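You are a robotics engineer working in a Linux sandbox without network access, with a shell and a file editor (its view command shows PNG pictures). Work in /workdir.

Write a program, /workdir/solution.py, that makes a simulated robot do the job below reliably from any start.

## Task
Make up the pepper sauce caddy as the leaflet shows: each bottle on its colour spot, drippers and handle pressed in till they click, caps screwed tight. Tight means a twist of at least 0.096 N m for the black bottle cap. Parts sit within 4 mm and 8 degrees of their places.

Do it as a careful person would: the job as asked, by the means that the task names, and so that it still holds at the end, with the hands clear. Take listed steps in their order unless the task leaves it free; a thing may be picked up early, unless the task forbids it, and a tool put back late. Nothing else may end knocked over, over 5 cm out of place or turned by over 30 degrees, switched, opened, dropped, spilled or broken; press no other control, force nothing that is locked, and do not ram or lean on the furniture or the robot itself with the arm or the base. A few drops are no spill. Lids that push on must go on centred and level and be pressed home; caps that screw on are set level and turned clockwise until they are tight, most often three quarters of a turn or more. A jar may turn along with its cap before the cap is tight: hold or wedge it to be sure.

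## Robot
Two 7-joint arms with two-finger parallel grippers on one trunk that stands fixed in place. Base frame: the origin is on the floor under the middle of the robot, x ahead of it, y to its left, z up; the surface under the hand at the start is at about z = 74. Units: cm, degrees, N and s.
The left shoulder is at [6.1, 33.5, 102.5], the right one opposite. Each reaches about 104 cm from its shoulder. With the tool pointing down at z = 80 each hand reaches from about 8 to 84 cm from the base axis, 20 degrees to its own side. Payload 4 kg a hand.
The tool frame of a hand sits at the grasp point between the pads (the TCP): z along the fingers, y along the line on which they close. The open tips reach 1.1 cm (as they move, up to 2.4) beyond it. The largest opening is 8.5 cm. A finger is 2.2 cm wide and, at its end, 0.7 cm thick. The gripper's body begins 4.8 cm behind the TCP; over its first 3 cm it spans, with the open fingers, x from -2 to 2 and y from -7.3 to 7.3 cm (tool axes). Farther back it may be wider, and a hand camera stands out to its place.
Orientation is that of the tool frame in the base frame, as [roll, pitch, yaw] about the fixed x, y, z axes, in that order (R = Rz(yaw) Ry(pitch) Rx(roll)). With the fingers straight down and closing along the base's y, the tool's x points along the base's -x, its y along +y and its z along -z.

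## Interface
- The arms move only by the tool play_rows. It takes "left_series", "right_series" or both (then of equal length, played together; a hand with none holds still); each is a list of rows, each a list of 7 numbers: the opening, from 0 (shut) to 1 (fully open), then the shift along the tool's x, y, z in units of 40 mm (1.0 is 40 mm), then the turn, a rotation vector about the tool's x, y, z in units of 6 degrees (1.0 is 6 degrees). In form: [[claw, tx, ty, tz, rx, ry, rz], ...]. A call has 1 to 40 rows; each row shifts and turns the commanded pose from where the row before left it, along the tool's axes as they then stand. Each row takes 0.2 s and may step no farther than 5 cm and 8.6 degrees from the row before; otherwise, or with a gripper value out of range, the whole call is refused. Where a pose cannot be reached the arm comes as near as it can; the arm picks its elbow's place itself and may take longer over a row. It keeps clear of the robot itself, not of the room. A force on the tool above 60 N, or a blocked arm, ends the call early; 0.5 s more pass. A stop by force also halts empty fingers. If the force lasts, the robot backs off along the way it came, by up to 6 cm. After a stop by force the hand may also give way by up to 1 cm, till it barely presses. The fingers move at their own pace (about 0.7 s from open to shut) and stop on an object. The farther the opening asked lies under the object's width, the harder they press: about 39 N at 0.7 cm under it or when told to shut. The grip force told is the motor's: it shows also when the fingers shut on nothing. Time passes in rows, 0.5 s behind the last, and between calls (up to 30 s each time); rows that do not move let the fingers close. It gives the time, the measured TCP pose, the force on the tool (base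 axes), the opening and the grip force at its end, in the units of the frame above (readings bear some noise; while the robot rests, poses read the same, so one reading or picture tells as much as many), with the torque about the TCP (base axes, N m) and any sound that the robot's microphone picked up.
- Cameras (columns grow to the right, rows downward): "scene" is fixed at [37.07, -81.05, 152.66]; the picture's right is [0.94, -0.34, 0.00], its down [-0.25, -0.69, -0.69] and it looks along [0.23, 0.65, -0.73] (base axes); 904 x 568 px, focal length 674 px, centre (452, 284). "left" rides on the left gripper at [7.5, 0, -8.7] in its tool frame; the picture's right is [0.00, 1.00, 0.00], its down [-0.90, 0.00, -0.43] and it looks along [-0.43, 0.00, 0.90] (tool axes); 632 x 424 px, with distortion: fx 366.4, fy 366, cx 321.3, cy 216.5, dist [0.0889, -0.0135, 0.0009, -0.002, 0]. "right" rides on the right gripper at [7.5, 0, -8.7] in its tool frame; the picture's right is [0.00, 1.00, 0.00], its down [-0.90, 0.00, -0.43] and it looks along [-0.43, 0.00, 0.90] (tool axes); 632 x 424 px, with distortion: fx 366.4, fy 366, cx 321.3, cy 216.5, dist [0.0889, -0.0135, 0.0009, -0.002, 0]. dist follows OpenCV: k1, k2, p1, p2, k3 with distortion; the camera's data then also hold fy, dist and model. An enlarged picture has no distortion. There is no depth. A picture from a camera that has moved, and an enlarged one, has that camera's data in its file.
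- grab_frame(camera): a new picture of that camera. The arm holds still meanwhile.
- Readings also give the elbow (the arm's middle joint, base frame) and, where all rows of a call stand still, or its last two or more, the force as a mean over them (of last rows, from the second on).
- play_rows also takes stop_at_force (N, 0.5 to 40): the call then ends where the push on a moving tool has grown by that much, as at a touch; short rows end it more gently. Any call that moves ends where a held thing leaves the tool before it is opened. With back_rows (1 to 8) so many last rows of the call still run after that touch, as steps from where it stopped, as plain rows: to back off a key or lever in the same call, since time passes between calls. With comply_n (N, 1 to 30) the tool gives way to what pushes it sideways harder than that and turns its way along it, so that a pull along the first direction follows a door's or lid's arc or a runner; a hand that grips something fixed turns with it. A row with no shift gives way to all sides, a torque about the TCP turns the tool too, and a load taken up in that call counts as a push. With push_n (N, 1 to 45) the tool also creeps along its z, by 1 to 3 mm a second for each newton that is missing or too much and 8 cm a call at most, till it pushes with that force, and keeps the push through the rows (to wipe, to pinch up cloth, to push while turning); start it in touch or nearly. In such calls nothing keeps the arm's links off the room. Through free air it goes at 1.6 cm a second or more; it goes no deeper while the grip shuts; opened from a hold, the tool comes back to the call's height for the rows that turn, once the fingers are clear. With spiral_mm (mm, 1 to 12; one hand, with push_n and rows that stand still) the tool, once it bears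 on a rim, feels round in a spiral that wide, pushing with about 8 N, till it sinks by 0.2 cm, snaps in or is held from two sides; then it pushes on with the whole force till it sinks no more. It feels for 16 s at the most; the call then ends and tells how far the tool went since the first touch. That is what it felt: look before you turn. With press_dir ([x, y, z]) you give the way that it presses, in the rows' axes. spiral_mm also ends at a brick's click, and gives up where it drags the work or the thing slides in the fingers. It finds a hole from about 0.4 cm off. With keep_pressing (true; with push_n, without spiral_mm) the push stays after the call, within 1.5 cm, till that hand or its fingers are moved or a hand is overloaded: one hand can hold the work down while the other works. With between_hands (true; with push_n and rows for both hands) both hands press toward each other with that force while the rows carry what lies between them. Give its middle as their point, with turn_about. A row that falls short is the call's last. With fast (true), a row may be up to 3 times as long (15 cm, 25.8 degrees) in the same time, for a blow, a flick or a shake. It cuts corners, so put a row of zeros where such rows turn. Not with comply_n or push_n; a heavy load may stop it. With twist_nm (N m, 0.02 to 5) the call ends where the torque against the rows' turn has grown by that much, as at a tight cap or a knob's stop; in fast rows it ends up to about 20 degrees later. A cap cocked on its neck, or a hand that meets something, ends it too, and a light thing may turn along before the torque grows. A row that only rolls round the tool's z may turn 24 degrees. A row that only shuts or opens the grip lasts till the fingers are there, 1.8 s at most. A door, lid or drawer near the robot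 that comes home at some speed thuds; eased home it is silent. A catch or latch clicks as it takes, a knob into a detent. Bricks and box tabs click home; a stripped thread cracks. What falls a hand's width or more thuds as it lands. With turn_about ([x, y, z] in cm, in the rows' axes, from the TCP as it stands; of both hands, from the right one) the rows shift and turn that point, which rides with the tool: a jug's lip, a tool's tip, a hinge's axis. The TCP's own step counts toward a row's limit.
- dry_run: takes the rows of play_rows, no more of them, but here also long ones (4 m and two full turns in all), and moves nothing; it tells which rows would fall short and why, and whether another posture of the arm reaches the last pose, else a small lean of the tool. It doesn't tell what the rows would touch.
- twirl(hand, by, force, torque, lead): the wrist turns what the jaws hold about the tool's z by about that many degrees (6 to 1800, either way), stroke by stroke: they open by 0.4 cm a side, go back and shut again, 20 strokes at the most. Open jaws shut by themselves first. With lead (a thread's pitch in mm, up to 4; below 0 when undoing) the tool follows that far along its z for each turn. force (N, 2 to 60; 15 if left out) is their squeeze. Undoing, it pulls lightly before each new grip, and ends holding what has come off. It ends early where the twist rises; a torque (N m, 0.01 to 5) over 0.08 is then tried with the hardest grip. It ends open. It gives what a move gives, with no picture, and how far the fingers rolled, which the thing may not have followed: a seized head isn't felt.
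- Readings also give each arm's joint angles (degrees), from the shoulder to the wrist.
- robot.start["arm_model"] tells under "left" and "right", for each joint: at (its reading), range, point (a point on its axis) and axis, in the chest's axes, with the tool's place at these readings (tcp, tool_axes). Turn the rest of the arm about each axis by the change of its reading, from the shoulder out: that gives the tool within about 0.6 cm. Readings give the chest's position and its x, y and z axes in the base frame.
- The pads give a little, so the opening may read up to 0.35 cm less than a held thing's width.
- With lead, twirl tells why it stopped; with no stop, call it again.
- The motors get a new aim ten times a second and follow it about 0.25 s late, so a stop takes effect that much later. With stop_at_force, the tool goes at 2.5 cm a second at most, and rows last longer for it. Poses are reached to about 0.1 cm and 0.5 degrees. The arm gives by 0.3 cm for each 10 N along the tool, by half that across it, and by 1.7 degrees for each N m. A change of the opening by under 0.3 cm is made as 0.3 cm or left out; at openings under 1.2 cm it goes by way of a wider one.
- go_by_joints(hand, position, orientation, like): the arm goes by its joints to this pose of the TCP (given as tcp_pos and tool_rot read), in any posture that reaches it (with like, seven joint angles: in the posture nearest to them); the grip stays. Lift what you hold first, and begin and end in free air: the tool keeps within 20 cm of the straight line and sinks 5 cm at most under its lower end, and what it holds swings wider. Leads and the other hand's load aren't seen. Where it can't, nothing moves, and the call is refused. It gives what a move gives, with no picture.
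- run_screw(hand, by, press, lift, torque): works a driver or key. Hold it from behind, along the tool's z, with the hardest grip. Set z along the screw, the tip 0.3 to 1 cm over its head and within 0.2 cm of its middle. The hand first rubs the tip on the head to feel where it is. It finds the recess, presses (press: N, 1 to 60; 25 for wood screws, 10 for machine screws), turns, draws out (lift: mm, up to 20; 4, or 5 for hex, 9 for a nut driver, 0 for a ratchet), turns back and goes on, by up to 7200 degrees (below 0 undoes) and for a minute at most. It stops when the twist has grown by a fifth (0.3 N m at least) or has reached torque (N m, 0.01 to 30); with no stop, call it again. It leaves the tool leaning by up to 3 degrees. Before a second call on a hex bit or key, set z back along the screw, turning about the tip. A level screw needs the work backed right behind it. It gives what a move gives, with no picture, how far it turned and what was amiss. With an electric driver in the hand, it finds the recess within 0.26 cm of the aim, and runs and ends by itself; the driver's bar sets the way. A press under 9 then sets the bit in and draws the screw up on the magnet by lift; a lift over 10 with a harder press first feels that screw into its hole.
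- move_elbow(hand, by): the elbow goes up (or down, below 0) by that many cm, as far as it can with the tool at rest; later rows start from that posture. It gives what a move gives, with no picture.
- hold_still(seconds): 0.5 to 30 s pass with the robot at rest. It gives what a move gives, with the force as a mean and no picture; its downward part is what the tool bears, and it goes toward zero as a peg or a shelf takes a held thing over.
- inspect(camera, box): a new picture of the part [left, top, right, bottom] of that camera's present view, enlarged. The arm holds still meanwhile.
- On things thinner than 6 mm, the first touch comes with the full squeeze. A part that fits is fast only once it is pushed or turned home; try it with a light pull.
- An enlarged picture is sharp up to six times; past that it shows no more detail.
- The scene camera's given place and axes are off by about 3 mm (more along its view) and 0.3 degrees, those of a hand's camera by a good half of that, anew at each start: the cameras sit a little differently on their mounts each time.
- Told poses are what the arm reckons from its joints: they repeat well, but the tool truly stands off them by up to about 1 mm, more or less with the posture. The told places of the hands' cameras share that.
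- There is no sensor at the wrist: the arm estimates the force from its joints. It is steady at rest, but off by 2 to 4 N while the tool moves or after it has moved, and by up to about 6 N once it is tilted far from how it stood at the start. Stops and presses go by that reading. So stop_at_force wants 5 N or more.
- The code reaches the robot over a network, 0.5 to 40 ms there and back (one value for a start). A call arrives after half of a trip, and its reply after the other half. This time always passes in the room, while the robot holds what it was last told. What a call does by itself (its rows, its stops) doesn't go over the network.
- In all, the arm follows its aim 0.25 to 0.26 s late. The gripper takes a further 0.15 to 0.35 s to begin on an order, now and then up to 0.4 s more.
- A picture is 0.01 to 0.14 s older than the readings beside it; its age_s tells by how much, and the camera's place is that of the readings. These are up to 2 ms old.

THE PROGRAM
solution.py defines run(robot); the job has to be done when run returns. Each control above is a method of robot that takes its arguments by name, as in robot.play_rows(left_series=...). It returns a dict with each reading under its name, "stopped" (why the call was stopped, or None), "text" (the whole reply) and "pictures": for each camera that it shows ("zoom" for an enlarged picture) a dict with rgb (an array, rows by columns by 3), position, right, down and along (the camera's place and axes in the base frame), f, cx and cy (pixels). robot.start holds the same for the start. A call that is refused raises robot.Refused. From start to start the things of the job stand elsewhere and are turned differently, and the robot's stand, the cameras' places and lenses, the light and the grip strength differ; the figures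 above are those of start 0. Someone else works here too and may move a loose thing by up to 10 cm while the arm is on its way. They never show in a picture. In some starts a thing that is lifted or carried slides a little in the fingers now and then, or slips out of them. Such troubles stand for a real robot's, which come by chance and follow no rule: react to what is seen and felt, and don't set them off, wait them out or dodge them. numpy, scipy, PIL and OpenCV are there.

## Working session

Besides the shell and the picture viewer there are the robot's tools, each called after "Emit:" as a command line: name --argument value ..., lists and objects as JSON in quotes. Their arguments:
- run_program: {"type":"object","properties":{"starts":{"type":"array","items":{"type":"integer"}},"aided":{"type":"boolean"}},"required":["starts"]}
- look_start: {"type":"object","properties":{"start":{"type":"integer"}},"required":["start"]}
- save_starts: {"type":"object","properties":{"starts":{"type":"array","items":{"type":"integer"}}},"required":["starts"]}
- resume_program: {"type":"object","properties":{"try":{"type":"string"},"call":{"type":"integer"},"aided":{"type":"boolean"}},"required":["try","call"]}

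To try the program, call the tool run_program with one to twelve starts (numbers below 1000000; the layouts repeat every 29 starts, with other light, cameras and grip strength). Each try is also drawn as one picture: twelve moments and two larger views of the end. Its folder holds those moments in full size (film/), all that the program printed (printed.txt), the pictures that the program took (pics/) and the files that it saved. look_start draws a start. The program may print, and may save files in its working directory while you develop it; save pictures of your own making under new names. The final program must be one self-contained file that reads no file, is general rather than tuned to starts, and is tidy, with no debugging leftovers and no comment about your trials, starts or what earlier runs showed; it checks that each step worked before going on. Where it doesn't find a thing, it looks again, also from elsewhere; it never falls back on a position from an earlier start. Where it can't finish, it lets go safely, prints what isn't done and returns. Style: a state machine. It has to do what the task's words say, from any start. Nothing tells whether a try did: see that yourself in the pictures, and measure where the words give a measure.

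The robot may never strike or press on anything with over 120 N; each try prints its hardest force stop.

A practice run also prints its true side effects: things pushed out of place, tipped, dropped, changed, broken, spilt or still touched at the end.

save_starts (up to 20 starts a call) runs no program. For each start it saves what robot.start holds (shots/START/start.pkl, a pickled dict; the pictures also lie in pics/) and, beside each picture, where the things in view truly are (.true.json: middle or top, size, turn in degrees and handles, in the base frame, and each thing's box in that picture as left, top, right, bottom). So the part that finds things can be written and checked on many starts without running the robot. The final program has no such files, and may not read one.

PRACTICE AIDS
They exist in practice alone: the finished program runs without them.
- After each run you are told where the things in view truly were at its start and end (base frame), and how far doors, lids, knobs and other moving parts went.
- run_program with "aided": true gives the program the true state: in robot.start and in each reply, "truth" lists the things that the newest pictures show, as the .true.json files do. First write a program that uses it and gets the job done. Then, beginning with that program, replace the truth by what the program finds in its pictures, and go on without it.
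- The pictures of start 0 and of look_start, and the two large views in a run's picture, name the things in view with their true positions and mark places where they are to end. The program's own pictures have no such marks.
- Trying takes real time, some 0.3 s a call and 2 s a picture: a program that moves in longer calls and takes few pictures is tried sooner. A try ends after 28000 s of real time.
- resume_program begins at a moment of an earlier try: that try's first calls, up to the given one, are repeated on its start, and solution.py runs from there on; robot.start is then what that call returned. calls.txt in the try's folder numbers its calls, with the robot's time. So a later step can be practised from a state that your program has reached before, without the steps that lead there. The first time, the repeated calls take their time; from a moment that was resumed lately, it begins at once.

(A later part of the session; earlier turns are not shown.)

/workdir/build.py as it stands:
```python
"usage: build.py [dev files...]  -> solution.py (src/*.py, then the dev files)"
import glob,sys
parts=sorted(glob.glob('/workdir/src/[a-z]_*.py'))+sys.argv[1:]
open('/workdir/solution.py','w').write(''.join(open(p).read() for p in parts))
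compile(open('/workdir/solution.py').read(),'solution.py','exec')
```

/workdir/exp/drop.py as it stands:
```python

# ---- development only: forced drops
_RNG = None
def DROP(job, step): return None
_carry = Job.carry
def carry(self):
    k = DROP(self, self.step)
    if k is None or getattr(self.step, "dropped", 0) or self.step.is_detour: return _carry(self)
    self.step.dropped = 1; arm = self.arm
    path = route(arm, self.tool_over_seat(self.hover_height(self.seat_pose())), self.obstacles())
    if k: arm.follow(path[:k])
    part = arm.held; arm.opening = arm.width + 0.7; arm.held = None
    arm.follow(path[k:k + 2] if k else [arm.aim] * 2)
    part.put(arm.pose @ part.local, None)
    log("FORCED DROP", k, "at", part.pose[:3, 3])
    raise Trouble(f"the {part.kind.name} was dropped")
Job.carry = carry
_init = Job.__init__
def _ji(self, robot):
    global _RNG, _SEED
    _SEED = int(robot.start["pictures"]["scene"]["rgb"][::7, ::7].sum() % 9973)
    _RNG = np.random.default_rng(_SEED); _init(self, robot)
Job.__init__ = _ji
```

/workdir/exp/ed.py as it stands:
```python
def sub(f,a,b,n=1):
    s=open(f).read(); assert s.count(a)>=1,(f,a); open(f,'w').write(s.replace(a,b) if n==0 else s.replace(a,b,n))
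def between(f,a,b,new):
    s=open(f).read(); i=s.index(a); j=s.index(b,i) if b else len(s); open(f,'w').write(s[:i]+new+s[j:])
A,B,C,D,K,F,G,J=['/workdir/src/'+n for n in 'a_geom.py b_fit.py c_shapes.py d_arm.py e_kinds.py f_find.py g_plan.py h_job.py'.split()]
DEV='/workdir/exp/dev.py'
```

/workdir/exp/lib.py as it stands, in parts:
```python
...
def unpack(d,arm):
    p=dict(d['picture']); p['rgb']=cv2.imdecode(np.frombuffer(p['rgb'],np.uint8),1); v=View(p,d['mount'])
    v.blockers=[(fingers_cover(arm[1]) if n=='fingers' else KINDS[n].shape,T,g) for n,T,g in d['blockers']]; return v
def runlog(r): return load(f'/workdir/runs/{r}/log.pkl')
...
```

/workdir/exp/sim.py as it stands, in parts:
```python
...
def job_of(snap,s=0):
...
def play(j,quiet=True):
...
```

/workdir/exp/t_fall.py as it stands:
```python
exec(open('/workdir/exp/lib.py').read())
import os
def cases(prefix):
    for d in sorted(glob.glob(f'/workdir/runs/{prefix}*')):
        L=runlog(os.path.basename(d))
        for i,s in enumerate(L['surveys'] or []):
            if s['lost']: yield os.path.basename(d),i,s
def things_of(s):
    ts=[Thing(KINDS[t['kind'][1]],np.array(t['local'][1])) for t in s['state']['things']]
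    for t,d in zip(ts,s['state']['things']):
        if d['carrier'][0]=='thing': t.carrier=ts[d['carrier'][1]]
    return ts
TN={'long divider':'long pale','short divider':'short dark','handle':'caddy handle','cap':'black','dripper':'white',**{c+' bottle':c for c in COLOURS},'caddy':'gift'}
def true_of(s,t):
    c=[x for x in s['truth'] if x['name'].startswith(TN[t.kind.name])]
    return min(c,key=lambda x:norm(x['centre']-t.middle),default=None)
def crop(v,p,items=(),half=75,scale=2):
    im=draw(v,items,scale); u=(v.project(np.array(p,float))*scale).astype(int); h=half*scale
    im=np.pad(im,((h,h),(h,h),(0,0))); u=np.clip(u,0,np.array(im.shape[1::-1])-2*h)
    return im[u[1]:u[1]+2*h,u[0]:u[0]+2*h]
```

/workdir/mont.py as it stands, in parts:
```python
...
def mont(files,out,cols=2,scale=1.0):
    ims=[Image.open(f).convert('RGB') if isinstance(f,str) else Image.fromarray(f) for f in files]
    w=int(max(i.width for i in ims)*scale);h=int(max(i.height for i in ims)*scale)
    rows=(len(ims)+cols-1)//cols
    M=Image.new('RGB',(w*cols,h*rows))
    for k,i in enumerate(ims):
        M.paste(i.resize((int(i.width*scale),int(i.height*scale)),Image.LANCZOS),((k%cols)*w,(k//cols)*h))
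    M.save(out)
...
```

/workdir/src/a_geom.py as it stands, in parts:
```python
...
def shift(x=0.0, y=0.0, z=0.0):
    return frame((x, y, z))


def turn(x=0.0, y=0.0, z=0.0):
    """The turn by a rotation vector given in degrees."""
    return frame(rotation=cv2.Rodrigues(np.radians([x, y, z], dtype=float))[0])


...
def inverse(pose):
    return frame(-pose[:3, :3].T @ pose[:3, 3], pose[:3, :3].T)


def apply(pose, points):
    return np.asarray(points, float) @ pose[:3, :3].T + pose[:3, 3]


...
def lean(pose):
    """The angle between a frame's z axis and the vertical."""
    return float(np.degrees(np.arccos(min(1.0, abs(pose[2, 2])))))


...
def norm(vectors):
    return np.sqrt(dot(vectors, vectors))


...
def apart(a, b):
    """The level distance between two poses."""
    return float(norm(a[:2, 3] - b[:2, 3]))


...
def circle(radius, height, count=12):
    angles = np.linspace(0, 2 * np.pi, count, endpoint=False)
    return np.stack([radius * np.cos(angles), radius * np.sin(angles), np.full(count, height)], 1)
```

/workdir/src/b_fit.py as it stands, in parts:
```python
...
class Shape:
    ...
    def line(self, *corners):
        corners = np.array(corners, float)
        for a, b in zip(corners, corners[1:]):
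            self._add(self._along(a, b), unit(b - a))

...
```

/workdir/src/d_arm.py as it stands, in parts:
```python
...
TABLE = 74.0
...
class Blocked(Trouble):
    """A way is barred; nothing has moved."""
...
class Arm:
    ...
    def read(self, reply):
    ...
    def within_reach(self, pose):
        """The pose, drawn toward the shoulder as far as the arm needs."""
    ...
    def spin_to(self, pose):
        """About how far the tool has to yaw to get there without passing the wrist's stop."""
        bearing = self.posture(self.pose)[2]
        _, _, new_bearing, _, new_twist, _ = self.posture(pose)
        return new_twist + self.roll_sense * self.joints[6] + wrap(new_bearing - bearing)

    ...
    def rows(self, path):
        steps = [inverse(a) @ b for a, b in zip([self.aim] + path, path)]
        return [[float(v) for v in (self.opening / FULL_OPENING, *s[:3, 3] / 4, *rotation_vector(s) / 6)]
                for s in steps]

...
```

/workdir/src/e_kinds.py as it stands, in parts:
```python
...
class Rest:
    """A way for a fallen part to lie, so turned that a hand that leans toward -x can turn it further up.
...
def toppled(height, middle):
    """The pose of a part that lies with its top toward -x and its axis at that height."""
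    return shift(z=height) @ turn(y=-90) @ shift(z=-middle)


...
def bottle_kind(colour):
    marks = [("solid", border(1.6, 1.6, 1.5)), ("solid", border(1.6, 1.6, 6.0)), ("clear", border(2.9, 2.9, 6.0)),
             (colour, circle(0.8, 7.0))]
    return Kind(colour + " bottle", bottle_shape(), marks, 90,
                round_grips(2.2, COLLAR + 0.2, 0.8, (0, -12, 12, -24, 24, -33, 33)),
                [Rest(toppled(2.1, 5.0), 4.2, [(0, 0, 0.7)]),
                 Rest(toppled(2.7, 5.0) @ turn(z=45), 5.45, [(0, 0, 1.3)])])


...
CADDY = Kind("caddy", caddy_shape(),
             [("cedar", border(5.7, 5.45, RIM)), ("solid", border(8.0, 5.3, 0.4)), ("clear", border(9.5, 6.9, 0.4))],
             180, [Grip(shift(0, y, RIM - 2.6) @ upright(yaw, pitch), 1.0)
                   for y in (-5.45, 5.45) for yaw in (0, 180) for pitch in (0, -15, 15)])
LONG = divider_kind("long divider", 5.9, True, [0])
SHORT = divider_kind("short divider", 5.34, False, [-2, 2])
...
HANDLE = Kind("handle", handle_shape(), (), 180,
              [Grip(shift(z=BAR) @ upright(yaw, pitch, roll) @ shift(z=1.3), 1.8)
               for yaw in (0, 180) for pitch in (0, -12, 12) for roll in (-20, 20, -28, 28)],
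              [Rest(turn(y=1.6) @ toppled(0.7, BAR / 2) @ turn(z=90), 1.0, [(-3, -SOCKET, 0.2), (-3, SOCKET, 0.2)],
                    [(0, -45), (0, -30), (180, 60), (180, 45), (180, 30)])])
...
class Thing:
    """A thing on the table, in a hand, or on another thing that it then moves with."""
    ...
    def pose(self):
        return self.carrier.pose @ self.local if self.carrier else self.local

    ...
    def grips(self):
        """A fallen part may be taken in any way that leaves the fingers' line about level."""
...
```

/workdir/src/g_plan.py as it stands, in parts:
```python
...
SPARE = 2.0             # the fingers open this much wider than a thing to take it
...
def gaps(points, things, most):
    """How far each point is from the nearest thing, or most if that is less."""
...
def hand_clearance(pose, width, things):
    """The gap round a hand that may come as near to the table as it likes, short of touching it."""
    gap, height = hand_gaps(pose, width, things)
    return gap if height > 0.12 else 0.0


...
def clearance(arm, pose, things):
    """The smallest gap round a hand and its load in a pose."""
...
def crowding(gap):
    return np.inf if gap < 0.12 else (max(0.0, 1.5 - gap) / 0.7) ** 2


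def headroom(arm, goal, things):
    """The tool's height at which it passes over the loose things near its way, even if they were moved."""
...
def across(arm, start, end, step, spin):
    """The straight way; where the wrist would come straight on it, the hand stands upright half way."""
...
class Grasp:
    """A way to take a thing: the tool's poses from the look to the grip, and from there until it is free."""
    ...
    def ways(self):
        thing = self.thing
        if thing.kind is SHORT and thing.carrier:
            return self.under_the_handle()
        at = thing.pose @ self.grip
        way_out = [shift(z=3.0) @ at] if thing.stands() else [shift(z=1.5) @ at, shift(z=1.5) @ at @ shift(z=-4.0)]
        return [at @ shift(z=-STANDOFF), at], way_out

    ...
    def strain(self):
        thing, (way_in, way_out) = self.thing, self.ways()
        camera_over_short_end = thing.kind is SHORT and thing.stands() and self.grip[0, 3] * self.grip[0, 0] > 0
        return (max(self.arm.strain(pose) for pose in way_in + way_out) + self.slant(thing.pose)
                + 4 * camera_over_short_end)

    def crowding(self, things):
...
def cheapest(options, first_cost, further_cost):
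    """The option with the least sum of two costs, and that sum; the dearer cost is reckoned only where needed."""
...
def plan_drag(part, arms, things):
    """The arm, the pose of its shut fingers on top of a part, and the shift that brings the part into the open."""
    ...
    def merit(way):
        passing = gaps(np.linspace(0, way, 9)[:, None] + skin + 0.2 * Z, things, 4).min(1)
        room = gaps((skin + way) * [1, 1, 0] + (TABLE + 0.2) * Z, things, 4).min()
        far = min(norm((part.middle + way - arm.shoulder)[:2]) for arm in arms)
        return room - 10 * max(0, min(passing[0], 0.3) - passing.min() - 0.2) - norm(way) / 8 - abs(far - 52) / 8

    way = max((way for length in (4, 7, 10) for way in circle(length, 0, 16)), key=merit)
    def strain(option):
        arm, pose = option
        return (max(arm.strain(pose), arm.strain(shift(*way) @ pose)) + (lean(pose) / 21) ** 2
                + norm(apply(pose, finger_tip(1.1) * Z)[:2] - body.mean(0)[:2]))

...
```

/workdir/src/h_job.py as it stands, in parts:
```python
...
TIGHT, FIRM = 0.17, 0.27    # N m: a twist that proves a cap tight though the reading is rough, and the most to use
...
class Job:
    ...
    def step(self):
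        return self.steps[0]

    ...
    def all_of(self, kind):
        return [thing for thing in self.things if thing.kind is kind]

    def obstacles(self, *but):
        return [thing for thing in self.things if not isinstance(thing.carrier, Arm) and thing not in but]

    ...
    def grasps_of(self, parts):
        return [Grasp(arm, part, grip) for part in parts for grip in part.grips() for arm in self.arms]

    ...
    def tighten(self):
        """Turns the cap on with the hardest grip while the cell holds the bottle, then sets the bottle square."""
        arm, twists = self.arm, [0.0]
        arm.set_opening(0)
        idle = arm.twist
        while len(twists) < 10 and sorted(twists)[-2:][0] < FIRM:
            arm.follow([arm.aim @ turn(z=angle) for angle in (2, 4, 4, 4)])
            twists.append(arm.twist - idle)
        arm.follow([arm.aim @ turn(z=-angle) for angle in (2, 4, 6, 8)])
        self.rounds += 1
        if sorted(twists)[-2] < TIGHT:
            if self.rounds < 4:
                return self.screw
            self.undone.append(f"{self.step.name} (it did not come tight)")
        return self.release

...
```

```bash
cd /workdir && grep -l "crack" runs/*/log.txt runs/*/printed.txt 2>/dev/null | head; cat > exp/t_v.py <<'E'
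exec(open('/workdir/exp/sim.py').read())
ims=[]
for r,i,s in list(cases('020_start59'))[:5]:
    ts=things_of(s); t=ts[s['lost'][-1]]; tr=true_of(s,t); views=[unpack(*v) for v in s['views']]
    print(i,len(views),tr['centre'],t.middle,[np.round(v.eye) for v in views[:4]])
    ims+=[crop(v,np.array([79,16,76]),[(t.kind.shape,t.pose)] if k==0 else [],110,2) for k,v in enumerate(views[:2])]
mont(ims,'/workdir/tmp/a.png',4,.7)
E
python3 exp/t_v.py
```

```text
1 4 [78.6, 17.1, 76.1] [79.61  8.61 91.09] [array([ 67.,  -2., 106.]), array([ 71.,  23., 106.]), array([ 81.,   8., 110.]), array([ 77.,  25., 106.])]
2 4 [80.5, 16.7, 76.7] [82.63 17.18 75.97] [array([ 76.,  27., 106.]), array([ 71.,   2., 106.]), array([ 80.,  19., 109.]), array([ 69.,   7., 106.])]
3 4 [78.7, 15.1, 76.1] [83.38 19.62 76.57] [array([ 77.,  39., 106.]), array([ 72.,  14., 106.]), array([ 79.,  19., 109.]), array([ 72.,  35., 106.])]
4 8 [81.3, 16.6, 76.1] [82.43 16.63 75.95] [array([ 31., -32., 119.]), array([ 58., -42., 121.]), array([ 46., -57., 112.]), array([ 32.,  12., 119.])]
5 4 [81.5, 19.9, 76.1] [81.44 20.59 76.08] [array([ 78.,  35., 106.]), array([ 74.,  10., 106.]), array([ 81.,  26., 109.]), array([ 71.,  15., 106.])]
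```

View /workdir/tmp/a.png

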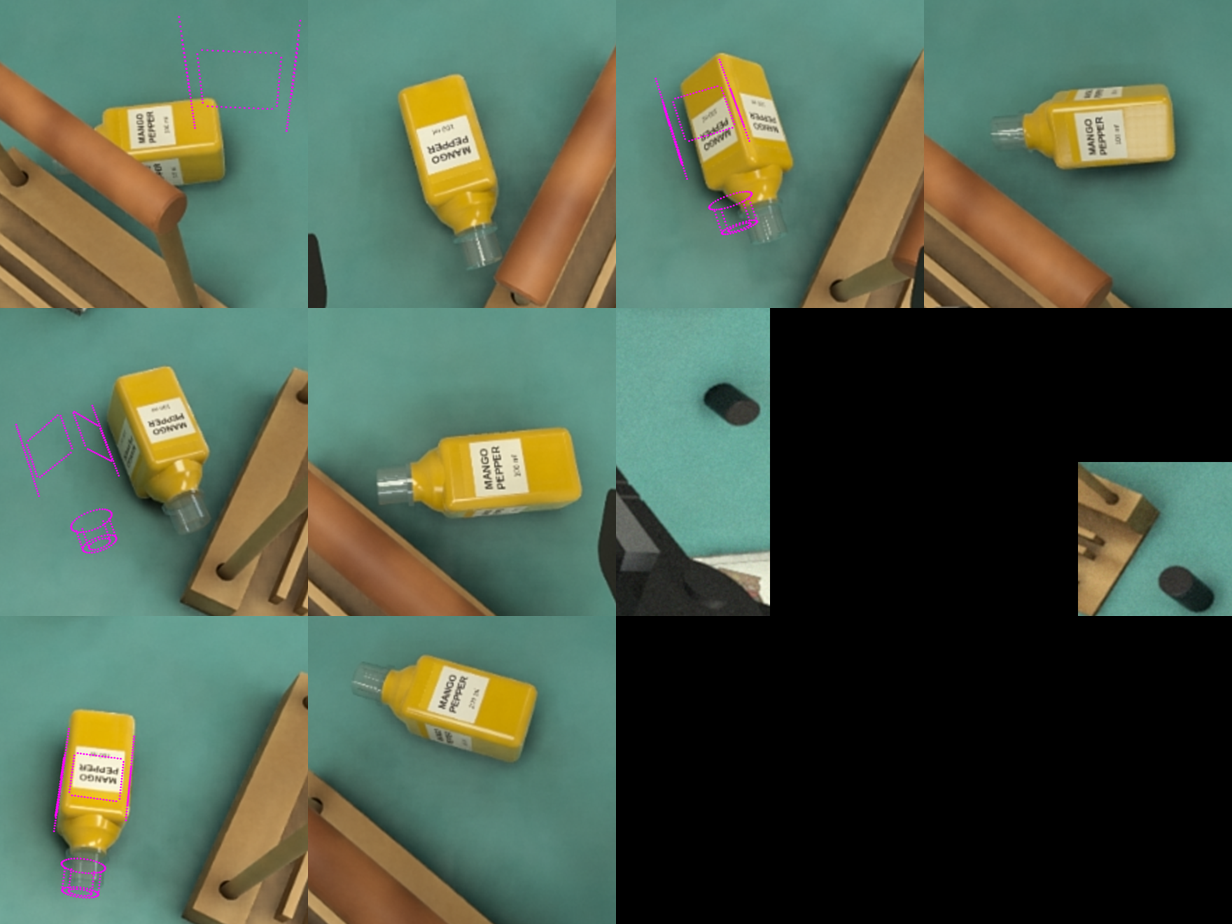

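```bash
cd /workdir && cat > exp/t_v.py <<'E'
exec(open('/workdir/exp/sim.py').read())
L=runlog('020_start59')
for c,snap in L['states']:
    if not 160<c<265: continue
    j=job_of(snap); part=j.all_of(j.step.kind)[0]; others=j.obstacles(part)
    gs=j.grasps_of([part]); ok=[g for g in gs if g.strain()<np.inf]; rows=[]
    for g in ok:
        wi,wo=g.ways()
        gin=min(hand_clearance(p,g.width+SPARE,others) for p in line(*wi,2.0)+wi[:1]); gout=min(hand_clearance(p,g.width,others) for p in wo)
        rising = np.outer(np.arange(0, 14, 1.5), Z)[:, None] + apply(wo[-1] @ inverse(g.grip), part.kind.skin)
        rows.append((g.arm.side[0],round(lean(wi[1])),round(g.strain(),1),round(gin,1),round(gout,1),round(gaps(rising,others,1).min(),1)))
    print(c,part.middle,part.pose[:3,2],len(gs),[tuple(map(str,r)) and ' '.join(map(str,r)) for r in sorted(set(rows))])
print([(t.kind.name,t.pose[:2,3]) for t in j.things if apart(t.pose,part.pose)<22])
E
python3 exp/t_v.py | cut -c1-900
```

```text
165 [78.63 17.18 75.97] [-0.74  0.67  0.01] 36 ['l 15 0.5 -2.3 -2.3 0.2', 'l 15 2.0 -0.8 -1.1 0.2', 'l 30 2.5 -3.3 -2.8 -0.2', 'l 30 2.7 -3.3 -2.8 -0.2', 'l 45 6.1 -2.4 -1.9 -0.1', 'l 45 6.4 -1.9 -1.9 -0.1']
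184 [80.55 16.79 76.57] [-0.7   0.71  0.01] 36 ['l 15 0.8 -0.8 -0.3 1.0', 'l 15 2.2 -0.5 -0.3 1.0', 'l 30 2.1 -1.6 -1.2 1.0', 'l 30 2.3 -1.6 -1.2 1.0', 'l 45 5.3 -1.7 -1.7 1.0', 'l 45 5.5 -1.9 -1.7 1.0']
204 [78.73 15.1  75.95] [-0.71  0.71  0.02] 36 ['l 14 0.5 -2.6 -2.1 0.4', 'l 14 2.0 -2.0 -2.0 0.4', 'l 29 2.2 -3.6 -2.6 -0.0', 'l 29 2.5 -3.6 -2.6 -0.0', 'l 44 5.7 -3.9 -3.9 -0.4', 'l 44 5.9 -3.9 -3.9 -0.4']
243 [81.44 16.59 76.08] [-0.36  0.93 -0.02] 36 ['l 31 2.3 -0.5 -0.2 1.0', 'l 46 4.8 -0.4 -0.1 1.0', 'l 61 8.4 0.0 0.0 1.0', 'l 61 8.9 -0.4 -0.3 1.0']
263 [81.61 19.94 75.93] [-0.39  0.92 -0.  ] 36 ['l 30 2.2 0.9 0.7 1.0', 'l 45 4.6 1.1 1.2 1.0', 'l 60 8.2 0.0 0.0 1.0', 'l 60 8.6 0.8 1.8 1.0']
[('rack', array([67.86, 13.64])), ('handle', array([72.36, 13.75])), ('yellow bottle', array([83.76, 14.78]))]
```

```bash
cd /workdir && grep -h -B1 "TROUBLE.*slipped" runs/0{0,1,2}*/log.txt | grep "left the tool" | sed 's/ F \[.*stopped in/ /; s/(.*//' | cut -c1-120; cat > tmp/e1.py <<'E'
exec(open('/workdir/exp/ed.py').read())
sub(K,'''[Rest(toppled(2.1, 5.0), 4.2, [(0, 0, 0.7)]),
                 Rest(toppled(2.7, 5.0) @ turn(z=45), 5.45, [(0, 0, 1.3)])])''','''[Rest(toppled(2.1, 5.0), 4.2, [(0, 0, 0.7), (2.6, 0, 0.7)]),
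                 Rest(toppled(2.7, 5.0) @ turn(z=45), 5.45, [(0, 0, 1.3), (2.6, 0, 1.3)])])''')
sub(G,'''        return room - 10 * max(0, min(passing[0], 0.3) - passing.min() - 0.2) - norm(way) / 8 - abs(far - 52) / 8
''','''        scraping = max(0, min(passing[0], 0.3) - passing.min() - 0.2)
        rolling = 0 if kind.period == 180 else norm(np.cross(way, part.pose[:3, 2]))
        moved = Thing(kind, shift(*way) @ part.pose)
        _, taking = cheapest([Grasp(arm, moved, grip) for grip in moved.grips() for arm in arms],
                             Grasp.strain, lambda grasp: grasp.crowding(things))
        return room - 10 * scraping - (norm(way) + abs(far - 52)) / 8 - rolling / 2 - min(taking, 20) / 4
''')
sub(J,'while len(twists) < 10 and sorted(twists)[-2:][0] < FIRM:','while len(twists) < 6 or len(twists) < 9 and sorted(twists)[-2] < FIRM:')
E
python3 tmp/e1.py
cat > exp/t_v.py <<'E'
exec(open('/workdir/exp/sim.py').read())
L=runlog('020_start59')
for c,snap in L['states']:
    if not 160<c<265: continue
    j=job_of(snap); part=j.all_of(j.step.kind)[0]; t=time.time()
    print(c,part.middle,plan_drag(part,j.arms,j.obstacles(part))[2],f'{time.time()-t:.0f}s',play(j))
E
python3 exp/t_v.py | cut -c1-300; cat exp/t_stand.py
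```

```text
[74 144s]      play_rows {} off [ 0.03 -0.04 -0.16]  row 5 
[88 170s]      play_rows {} off [0.02 0.03 0.03]  row 5 
[126 220s]      play_rows {} off [-0.13  0.    0.04]  row 5 
[365 844s]      play_rows {} off [-0.14  0.09 -0.11]  row 5 
[144 225s]      play_rows {} off [-0.   -0.11 -0.17]  row 5 
[81 154s]      play_rows {} off [  4.83 -17.18   4.27]  row 4 
[42 108s]      play_rows {} off [-0.06 -0.06 -0.04]  row 5 
[151 223s]      play_rows {} off [34.9  10.92  2.37]  row 4 
165 [78.63 17.18 75.97] [ 3.7  -1.53  0.  ] 5s (True, ['drag', 'l15>15L(1s)', 'l45>45U(1s)', 'l0>0=(0s)'])
184 [80.55 16.79 76.57] [ 2.83 -2.83  0.  ] 5s (True, ['l15>15L(1s)', 'l45>45U(1s)', 'l0>0=(0s)'])
204 [78.73 15.1  75.95] [3.7  1.53 0.  ] 6s (True, ['drag', 'l14>15L(1s)', 'l45>45U(1s)', 'l0>0=(0s)'])
243 [81.44 16.59 76.08] [0. 4. 0.] 5s (True, ['drag', 'l46>45U(1s)', 'l0>0=(0s)'])
263 [81.61 19.94 75.93] [-2.68  6.47  0.  ] 5s (True, ['l45>45U(1s)', 'l0>0=(0s)'])
"random fallen poses -> planner; usage: kindword count seed"
exec(open('/workdir/exp/sim.py').read())
word,n,seed=sys.argv[1],int(sys.argv[2]),int(sys.argv[3]); rng=np.random.default_rng(seed)
RUNS=['016_start2','016_start3','016_start8','016_start11','016_start13','016_start14','011_start0','011_start1','011_start4','011_start5','011_start6','011_start7','011_start10','011_start12']
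SN=[]
for r in RUNS:
    try: L=runlog(r)
    except Exception: continue
    SN+=[(r,s) for c,s in L['states'] if s['steps'] and word in s['steps'][0]['kind'][1] and s['steps'][0]['base'][0]=='thing' and (r,s['steps'][0]['name']) not in [(a,b['steps'][0]['name']) for a,b in SN]]
ok=0; T0=time.time()
for i in range(n):
    r,snap=SN[rng.integers(len(SN))]; j=job_of(snap,int(r[9:])); k=j.step.kind
    for s in j.steps: s.gap=max(s.gap,1.0)
    parts=[t for t in j.all_of(k) if t.carrier is None or t.carrier.kind is RACK]; part=parts[0]
    for p in parts[1:]: j.things.remove(p)
    atts=[x.pose for x in k.rests]
    if k in DIVIDERS: atts=[atts[2]]*3+atts[1:2]
    if k is CAP: atts+=[k.flip]
    if k is DRIPPER: atts+=[shift(z=1.85)@turn(y=-152)]
    ai=rng.integers(len(atts))
    while True:
        c=part.pose[:2,3]+(j.step.base.pose[:2,3]-part.pose[:2,3])*rng.uniform(0,1)**2+rng.normal(0,5,2)
        a=turn(z=rng.uniform(0,360))@atts[ai]@k.turns[rng.integers(len(k.turns))]; pose=shift(*c-apply(a,k.middle)[:2],TABLE)@a
        if part_clearance(k,pose,j.obstacles(part))>0.1 and c[0]>30: break
    if 'ONLY' in os.environ and i!=int(os.environ['ONLY']): continue
    part.put(pose,None); t0=time.time(); done,story=play(j); ok+=done
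    if not done or len(story)>3 or '-v' in sys.argv: print(i,r[9:],ai,c.round(),'OK ' if done else 'BAD',' '.join(story)[:int(os.environ.get('W',150))],flush=True)
print(word,ok,'of',n,f'{(time.time()-T0)/n:.0f}s each')
```

```bash
cd /workdir && timeout 500 python3 exp/t_stand.py bottle 30 7 | cut -c1-200; cat > exp/drops1.py <<'E'
ONLY = lambda s: s.kind in (CADDY, LONG, SHORT, HANDLE) or s.name in ("brown bottle", "green bottle", "yellow bottle")
def DROP(job, step):
    if step.kind is CADDY: return None
    chance = 0.7 if "bottle" in step.kind.name else 1.0 if step.kind is HANDLE else 0.25
    if _RNG.random() > chance: return None
    return int(_RNG.choice([0, 0, 1, 2] if step.kind in (LONG, SHORT, HANDLE) else [2, 3, 4, 5]))
E
python3 build.py exp/dev.py exp/drop.py exp/drops1.py
```

```text
3 11 1 [86. 25.] BAD drag drag drag drag drag drag drag drag drag drag drag drag drag drag [no clear grip on the b]
bottle 29 of 30 4s each
```

```bash
cd /workdir && sed 's/^part.put(pose,None); //' exp/t_stand.py > tmp/ts.py && python3 - <<'E'
s=open('/workdir/tmp/ts.py').read()
s=s.replace("ok=0; T0","""_pd=plan_drag
def plan_drag(p,a,t):
    r=_pd(p,a,t); print(p.middle,p.pose[:3,2],r[2],[(x.kind.name,x.pose[:2,3]) for x in t if apart(x.pose,p.pose)<22]); return r
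PATIENCE=5
ok=0; T0""")
open('/workdir/tmp/ts.py','w').write(s)
E
ONLY=3 python3 tmp/ts.py bottle 4 7 | cut -c1-250
```

```text
[86.15 24.53 76.7 ] [ 0.11 -0.99  0.  ] [0. 4. 0.] [('rack', array([67.19, 24.42])), ('handle', array([71.54, 23.26]))]
[86.15 28.53 76.7 ] [ 0.11 -0.99  0.  ] [0. 4. 0.] [('rack', array([67.19, 24.42])), ('handle', array([71.54, 23.26]))]
[86.15 32.53 76.7 ] [ 0.11 -0.99  0.  ] [0. 4. 0.] [('handle', array([71.54, 23.26]))]
[86.15 36.53 76.7 ] [ 0.11 -0.99  0.  ] [-0. -4.  0.] []
[86.15 32.53 76.7 ] [ 0.11 -0.99  0.  ] [0. 4. 0.] [('handle', array([71.54, 23.26]))]
3 11 1 [86. 25.] BAD drag drag drag drag drag [no clear grip on the b]
bottle 0 of 4 4s each
```

```bash
cd /workdir && sed -i 's|min(taking, 20) / 4|min(taking, 40) / 4|' src/g_plan.py && ONLY=3 python3 tmp/ts.py bottle 4 7 | cut -c1-200; python3 build.py exp/dev.py exp/drop.py exp/drops1.py
```

```text
[86.15 24.53 76.7 ] [ 0.11 -0.99  0.  ] [0. 4. 0.] [('rack', array([67.19, 24.42])), ('handle', array([71.54, 23.26]))]
[86.15 28.53 76.7 ] [ 0.11 -0.99  0.  ] [-9.24  3.83  0.  ] [('rack', array([67.19, 24.42])), ('handle', array([71.54, 23.26]))]
3 11 1 [86. 25.] BAD drag drag l30>30L(2s) [no clear way for the l] [no clear way for the l] [no clear grip on the b]
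bottle 0 of 4 3s each
```

```bash
cd /workdir && python3 - <<'E'
s=open('/workdir/tmp/ts.py').read()
s=s.replace("PATIENCE=5","""PATIENCE=6
_r=route
def route(arm,goal,things):
    try: return _r(arm,goal,things)
    except Blocked:
        st=arm.aim; print('held',bool(arm.held),'start',st[:3,3],st[:3,2],clearance(arm,st,things),'goal',goal[:3,3],goal[:3,2],clearance(arm,goal,things))
        for h in (88,94,100,106):
            up,over=(arm.within_reach(shift(z=h-p[2,3])@p) for p in (st,goal))
            print(h,up[:3,3],over[:3,3],[round(min(clearance(arm,p,things) for p in w),1) for w in (line(st,up,1.5),across(arm,up,over,2,arm.spin_to(goal)),line(over,goal,1.5))])
        raise""")
open('/workdir/tmp/ts.py','w').write(s)
E
ONLY=3 python3 tmp/ts.py bottle 4 7 | cut -c1-200 | head -9
```

```text
[86.15 24.53 76.7 ] [ 0.11 -0.99  0.  ] [0. 4. 0.] [('rack', array([67.19, 24.42])), ('handle', array([71.54, 23.26]))]
[86.15 28.53 76.7 ] [ 0.11 -0.99  0.  ] [-9.24  3.83  0.  ] [('rack', array([67.19, 24.42])), ('handle', array([71.54, 23.26]))]
held True start [76.22 38.53 82.47] [ 0.06 -0.5  -0.87] 1.659074464948814 goal [58.81 41.87 80.  ] [-0.25  0.43 -0.87] 2.5837049096097786
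88 [75.74 38.38 88.  ] [58.81 41.87 88.  ] [np.float64(1.2), np.float64(-0.1), np.float64(2.6)]
94 [74.79 38.1  94.  ] [58.81 41.87 94.  ] [np.float64(0.3), np.float64(1.0), np.float64(2.6)]
100 [ 72.87  37.53 100.  ] [ 58.81  41.87 100.  ] [np.float64(0.0), np.float64(4.0), np.float64(2.6)]
106 [ 70.47  36.82 106.  ] [ 58.81  41.87 106.  ] [np.float64(-0.1), np.float64(4.0), np.float64(2.6)]
held True start [76.22 38.53 86.47] [ 0.06 -0.5  -0.87] 1.659074464948814 goal [60.   41.39 80.  ] [ 0.    0.5  -0.87] 2.2783052664015893
88 [75.74 38.38 88.  ] [60.   41.39 88.  ] [np.float64(1.2), np.float64(-0.1), np.float64(2.3)]
```

```bash
cd /workdir && cat > tmp/e1.py <<'E'
exec(open('/workdir/exp/ed.py').read())
between(G,'def route(','class Grasp','''def route(arm, goal, things):
    """The lowest clear way to a pose: up, across and down; up and down at a slant only where it has to be."""
    def clear(path, needed):
        return all(clearance(arm, pose, things) >= needed for pose in path)

    def above(pose, height, asides):
        needed = min(clearance(arm, pose, things), 1) - 0.3
        tops = (arm.within_reach(shift(*aside[:2], height - pose[2, 3]) @ pose) for aside in asides)
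        return next((top for top in tops if clear([top], 2.2) and clear(line(pose, top, 1.5), needed)), None)

    start, step, spin = arm.aim, 3.0 if arm.held else 4.0, arm.spin_to(goal)
    at_ends = min(clearance(arm, start, things), clearance(arm, goal, things), 1)
    if apart(start, goal) < 1.5 and abs(spin) < 10 and clear(line(start, goal, 1.0), at_ends - 0.3):
        return line(start, goal, step)
    lowest = max(start[2, 3], goal[2, 3])
    if apart(start, goal) > 8:
        lowest = max(lowest, headroom(arm, goal, things))
    for asides in ([0 * Z], [0 * Z, *circle(8, 0, 8)]):
        for height in np.arange(lowest, TABLE + 42, 1.5):
            up, over = above(start, height, asides), above(goal, height, asides)
            if up is not None and over is not None and clear(across(arm, up, over, 2.0, spin), 2.2):
                return line(start, up, step) + [up] + across(arm, up, over, step, spin) + [over] + line(over, goal, step)
    raise Blocked(f"no clear way for the {arm.side} hand")


''')
E
python3 tmp/e1.py; ONLY=3 python3 exp/t_stand.py bottle 4 7 -v| cut -c1-200; timeout 400 python3 exp/t_stand.py bottle 40 8 | cut -c1-200 & timeout 400 python3 exp/t_stand.py handle 20 9 | cut -c1-200; wait;  python3 exp/fake.py 1 7 | cut -c1-330
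```

```text
3 11 1 [86. 25.] OK  drag drag l30>30L(2s) l45>45U(1s) l0>0=(0s)
bottle 1 of 4 2s each
2 1 0 [68. 18.] OK  drag l0>0L(1s) l45>43R(0s) l20>20=(0s)
5 14 0 [44. 23.] OK  l30>30L(1s) l0>0L(1s) r45>43R(0s) l20>20=(0s)
10 2 0 [55. 11.] OK  r30>58R(1s) !path s45-55 b6-76 t89 !path s45-45 b6-6 t51 !path s45-47 b4-5 t83 !path s46-47 b4-6 t74 l20>20=(0s)
11 4 0 [67.  8.] OK  l15>15L(1s) l45>43R(0s) !path s45-64 b7-75 t57 !path s52-53 b6-7 t63 !path s52-52 b6-6 t75 !path s52-52 b5-6 t95 !path s49-51 b6-6 t94 l20>20=(0s) !pa
13 4 0 [64. 18.] OK  l0>0L(1s) l45>43R(0s) !path s45-64 b7-75 t57 !path s52-53 b6-7 t63 !path s52-52 b6-6 t75 !path s52-52 b5-6 t95 !path s49-51 b6-6 t94 l20>20=(0s) !path
15 10 0 [62.  8.] OK  l0>0L(1s) l45>43R(0s) !path s55-64 b8-104 t31 !path s55-55 b6-7 t18 !path s55-55 b5-6 t22 !path s54-54 b3-5 t34 !path s51-53 b3-4 t35 l20>20=(0s) !pat
17 12 0 [58.  1.] OK  l45>45L(1s) l60>28R(0s) !path s51-68 b30-91 t172 l20>20=(0s)
handle 20 of 20 2s each
13 12 0 [76. 23.] OK  drag l15>15L(1s) l45>45U(1s) l0>0=(0s)
22 3 0 [39. 10.] OK  drag r0>0L(1s) l45>45U(1s) l0>0=(0s)
28 6 1 [83. 20.] OK  drag l15>15L(1s) l45>45U(1s) l0>0=(0s)
31 10 1 [53. 31.] OK  l0>0L(2s) r45>45U(1s) !path s60-77 b37-100 t105 l0>0=(0s)
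bottle 40 of 40 3s each
1 cad:l0/0.0/0.0->[46. -6.] lon:l0/0.1/0.4 sho:l10/0.3/2.2 bro:l0/0.0/0.0 gre:l24/1.3/0.0 yel:l24/1.3/0.0 red:l0/0.1/0.0 dri:r0/0.1/0.0 dri:r0/0.0/0.0 dri:r0/0.2/0.0 dri:r20/1.0/0.0 cap:r0/0.0/0.0 cap:r0/0.3/0.0 cap:r10/0.8/0.0 cap:r10/0.8/0.0 han:l20/1.1/0.0 rows 487s cpu 8
7 lon:l0/0.0/0.4 sho:l10/4.0/2.2 bro:r12/0.3/0.0 gre:r0/0.2/0.0 yel:l12/1.4/0.0 red:l12/0.4/0.0 dri:l0/0.2/0.0 dri:r0/0.0/0.0 dri:r10/0.2/0.0 dri:r10/0.3/0.0 cap:r0/0.0/0.0 cap:r0/0.4/0.0 cap:r0/0.6/0.0 cap:r10/0.8/0.0 han:l20/1.3/0.0 rows 471s cpu 8
```

```bash
cd /workdir && python3 build.py exp/dev.py exp/drop.py exp/drops1.py
```

```text
(no output)
```

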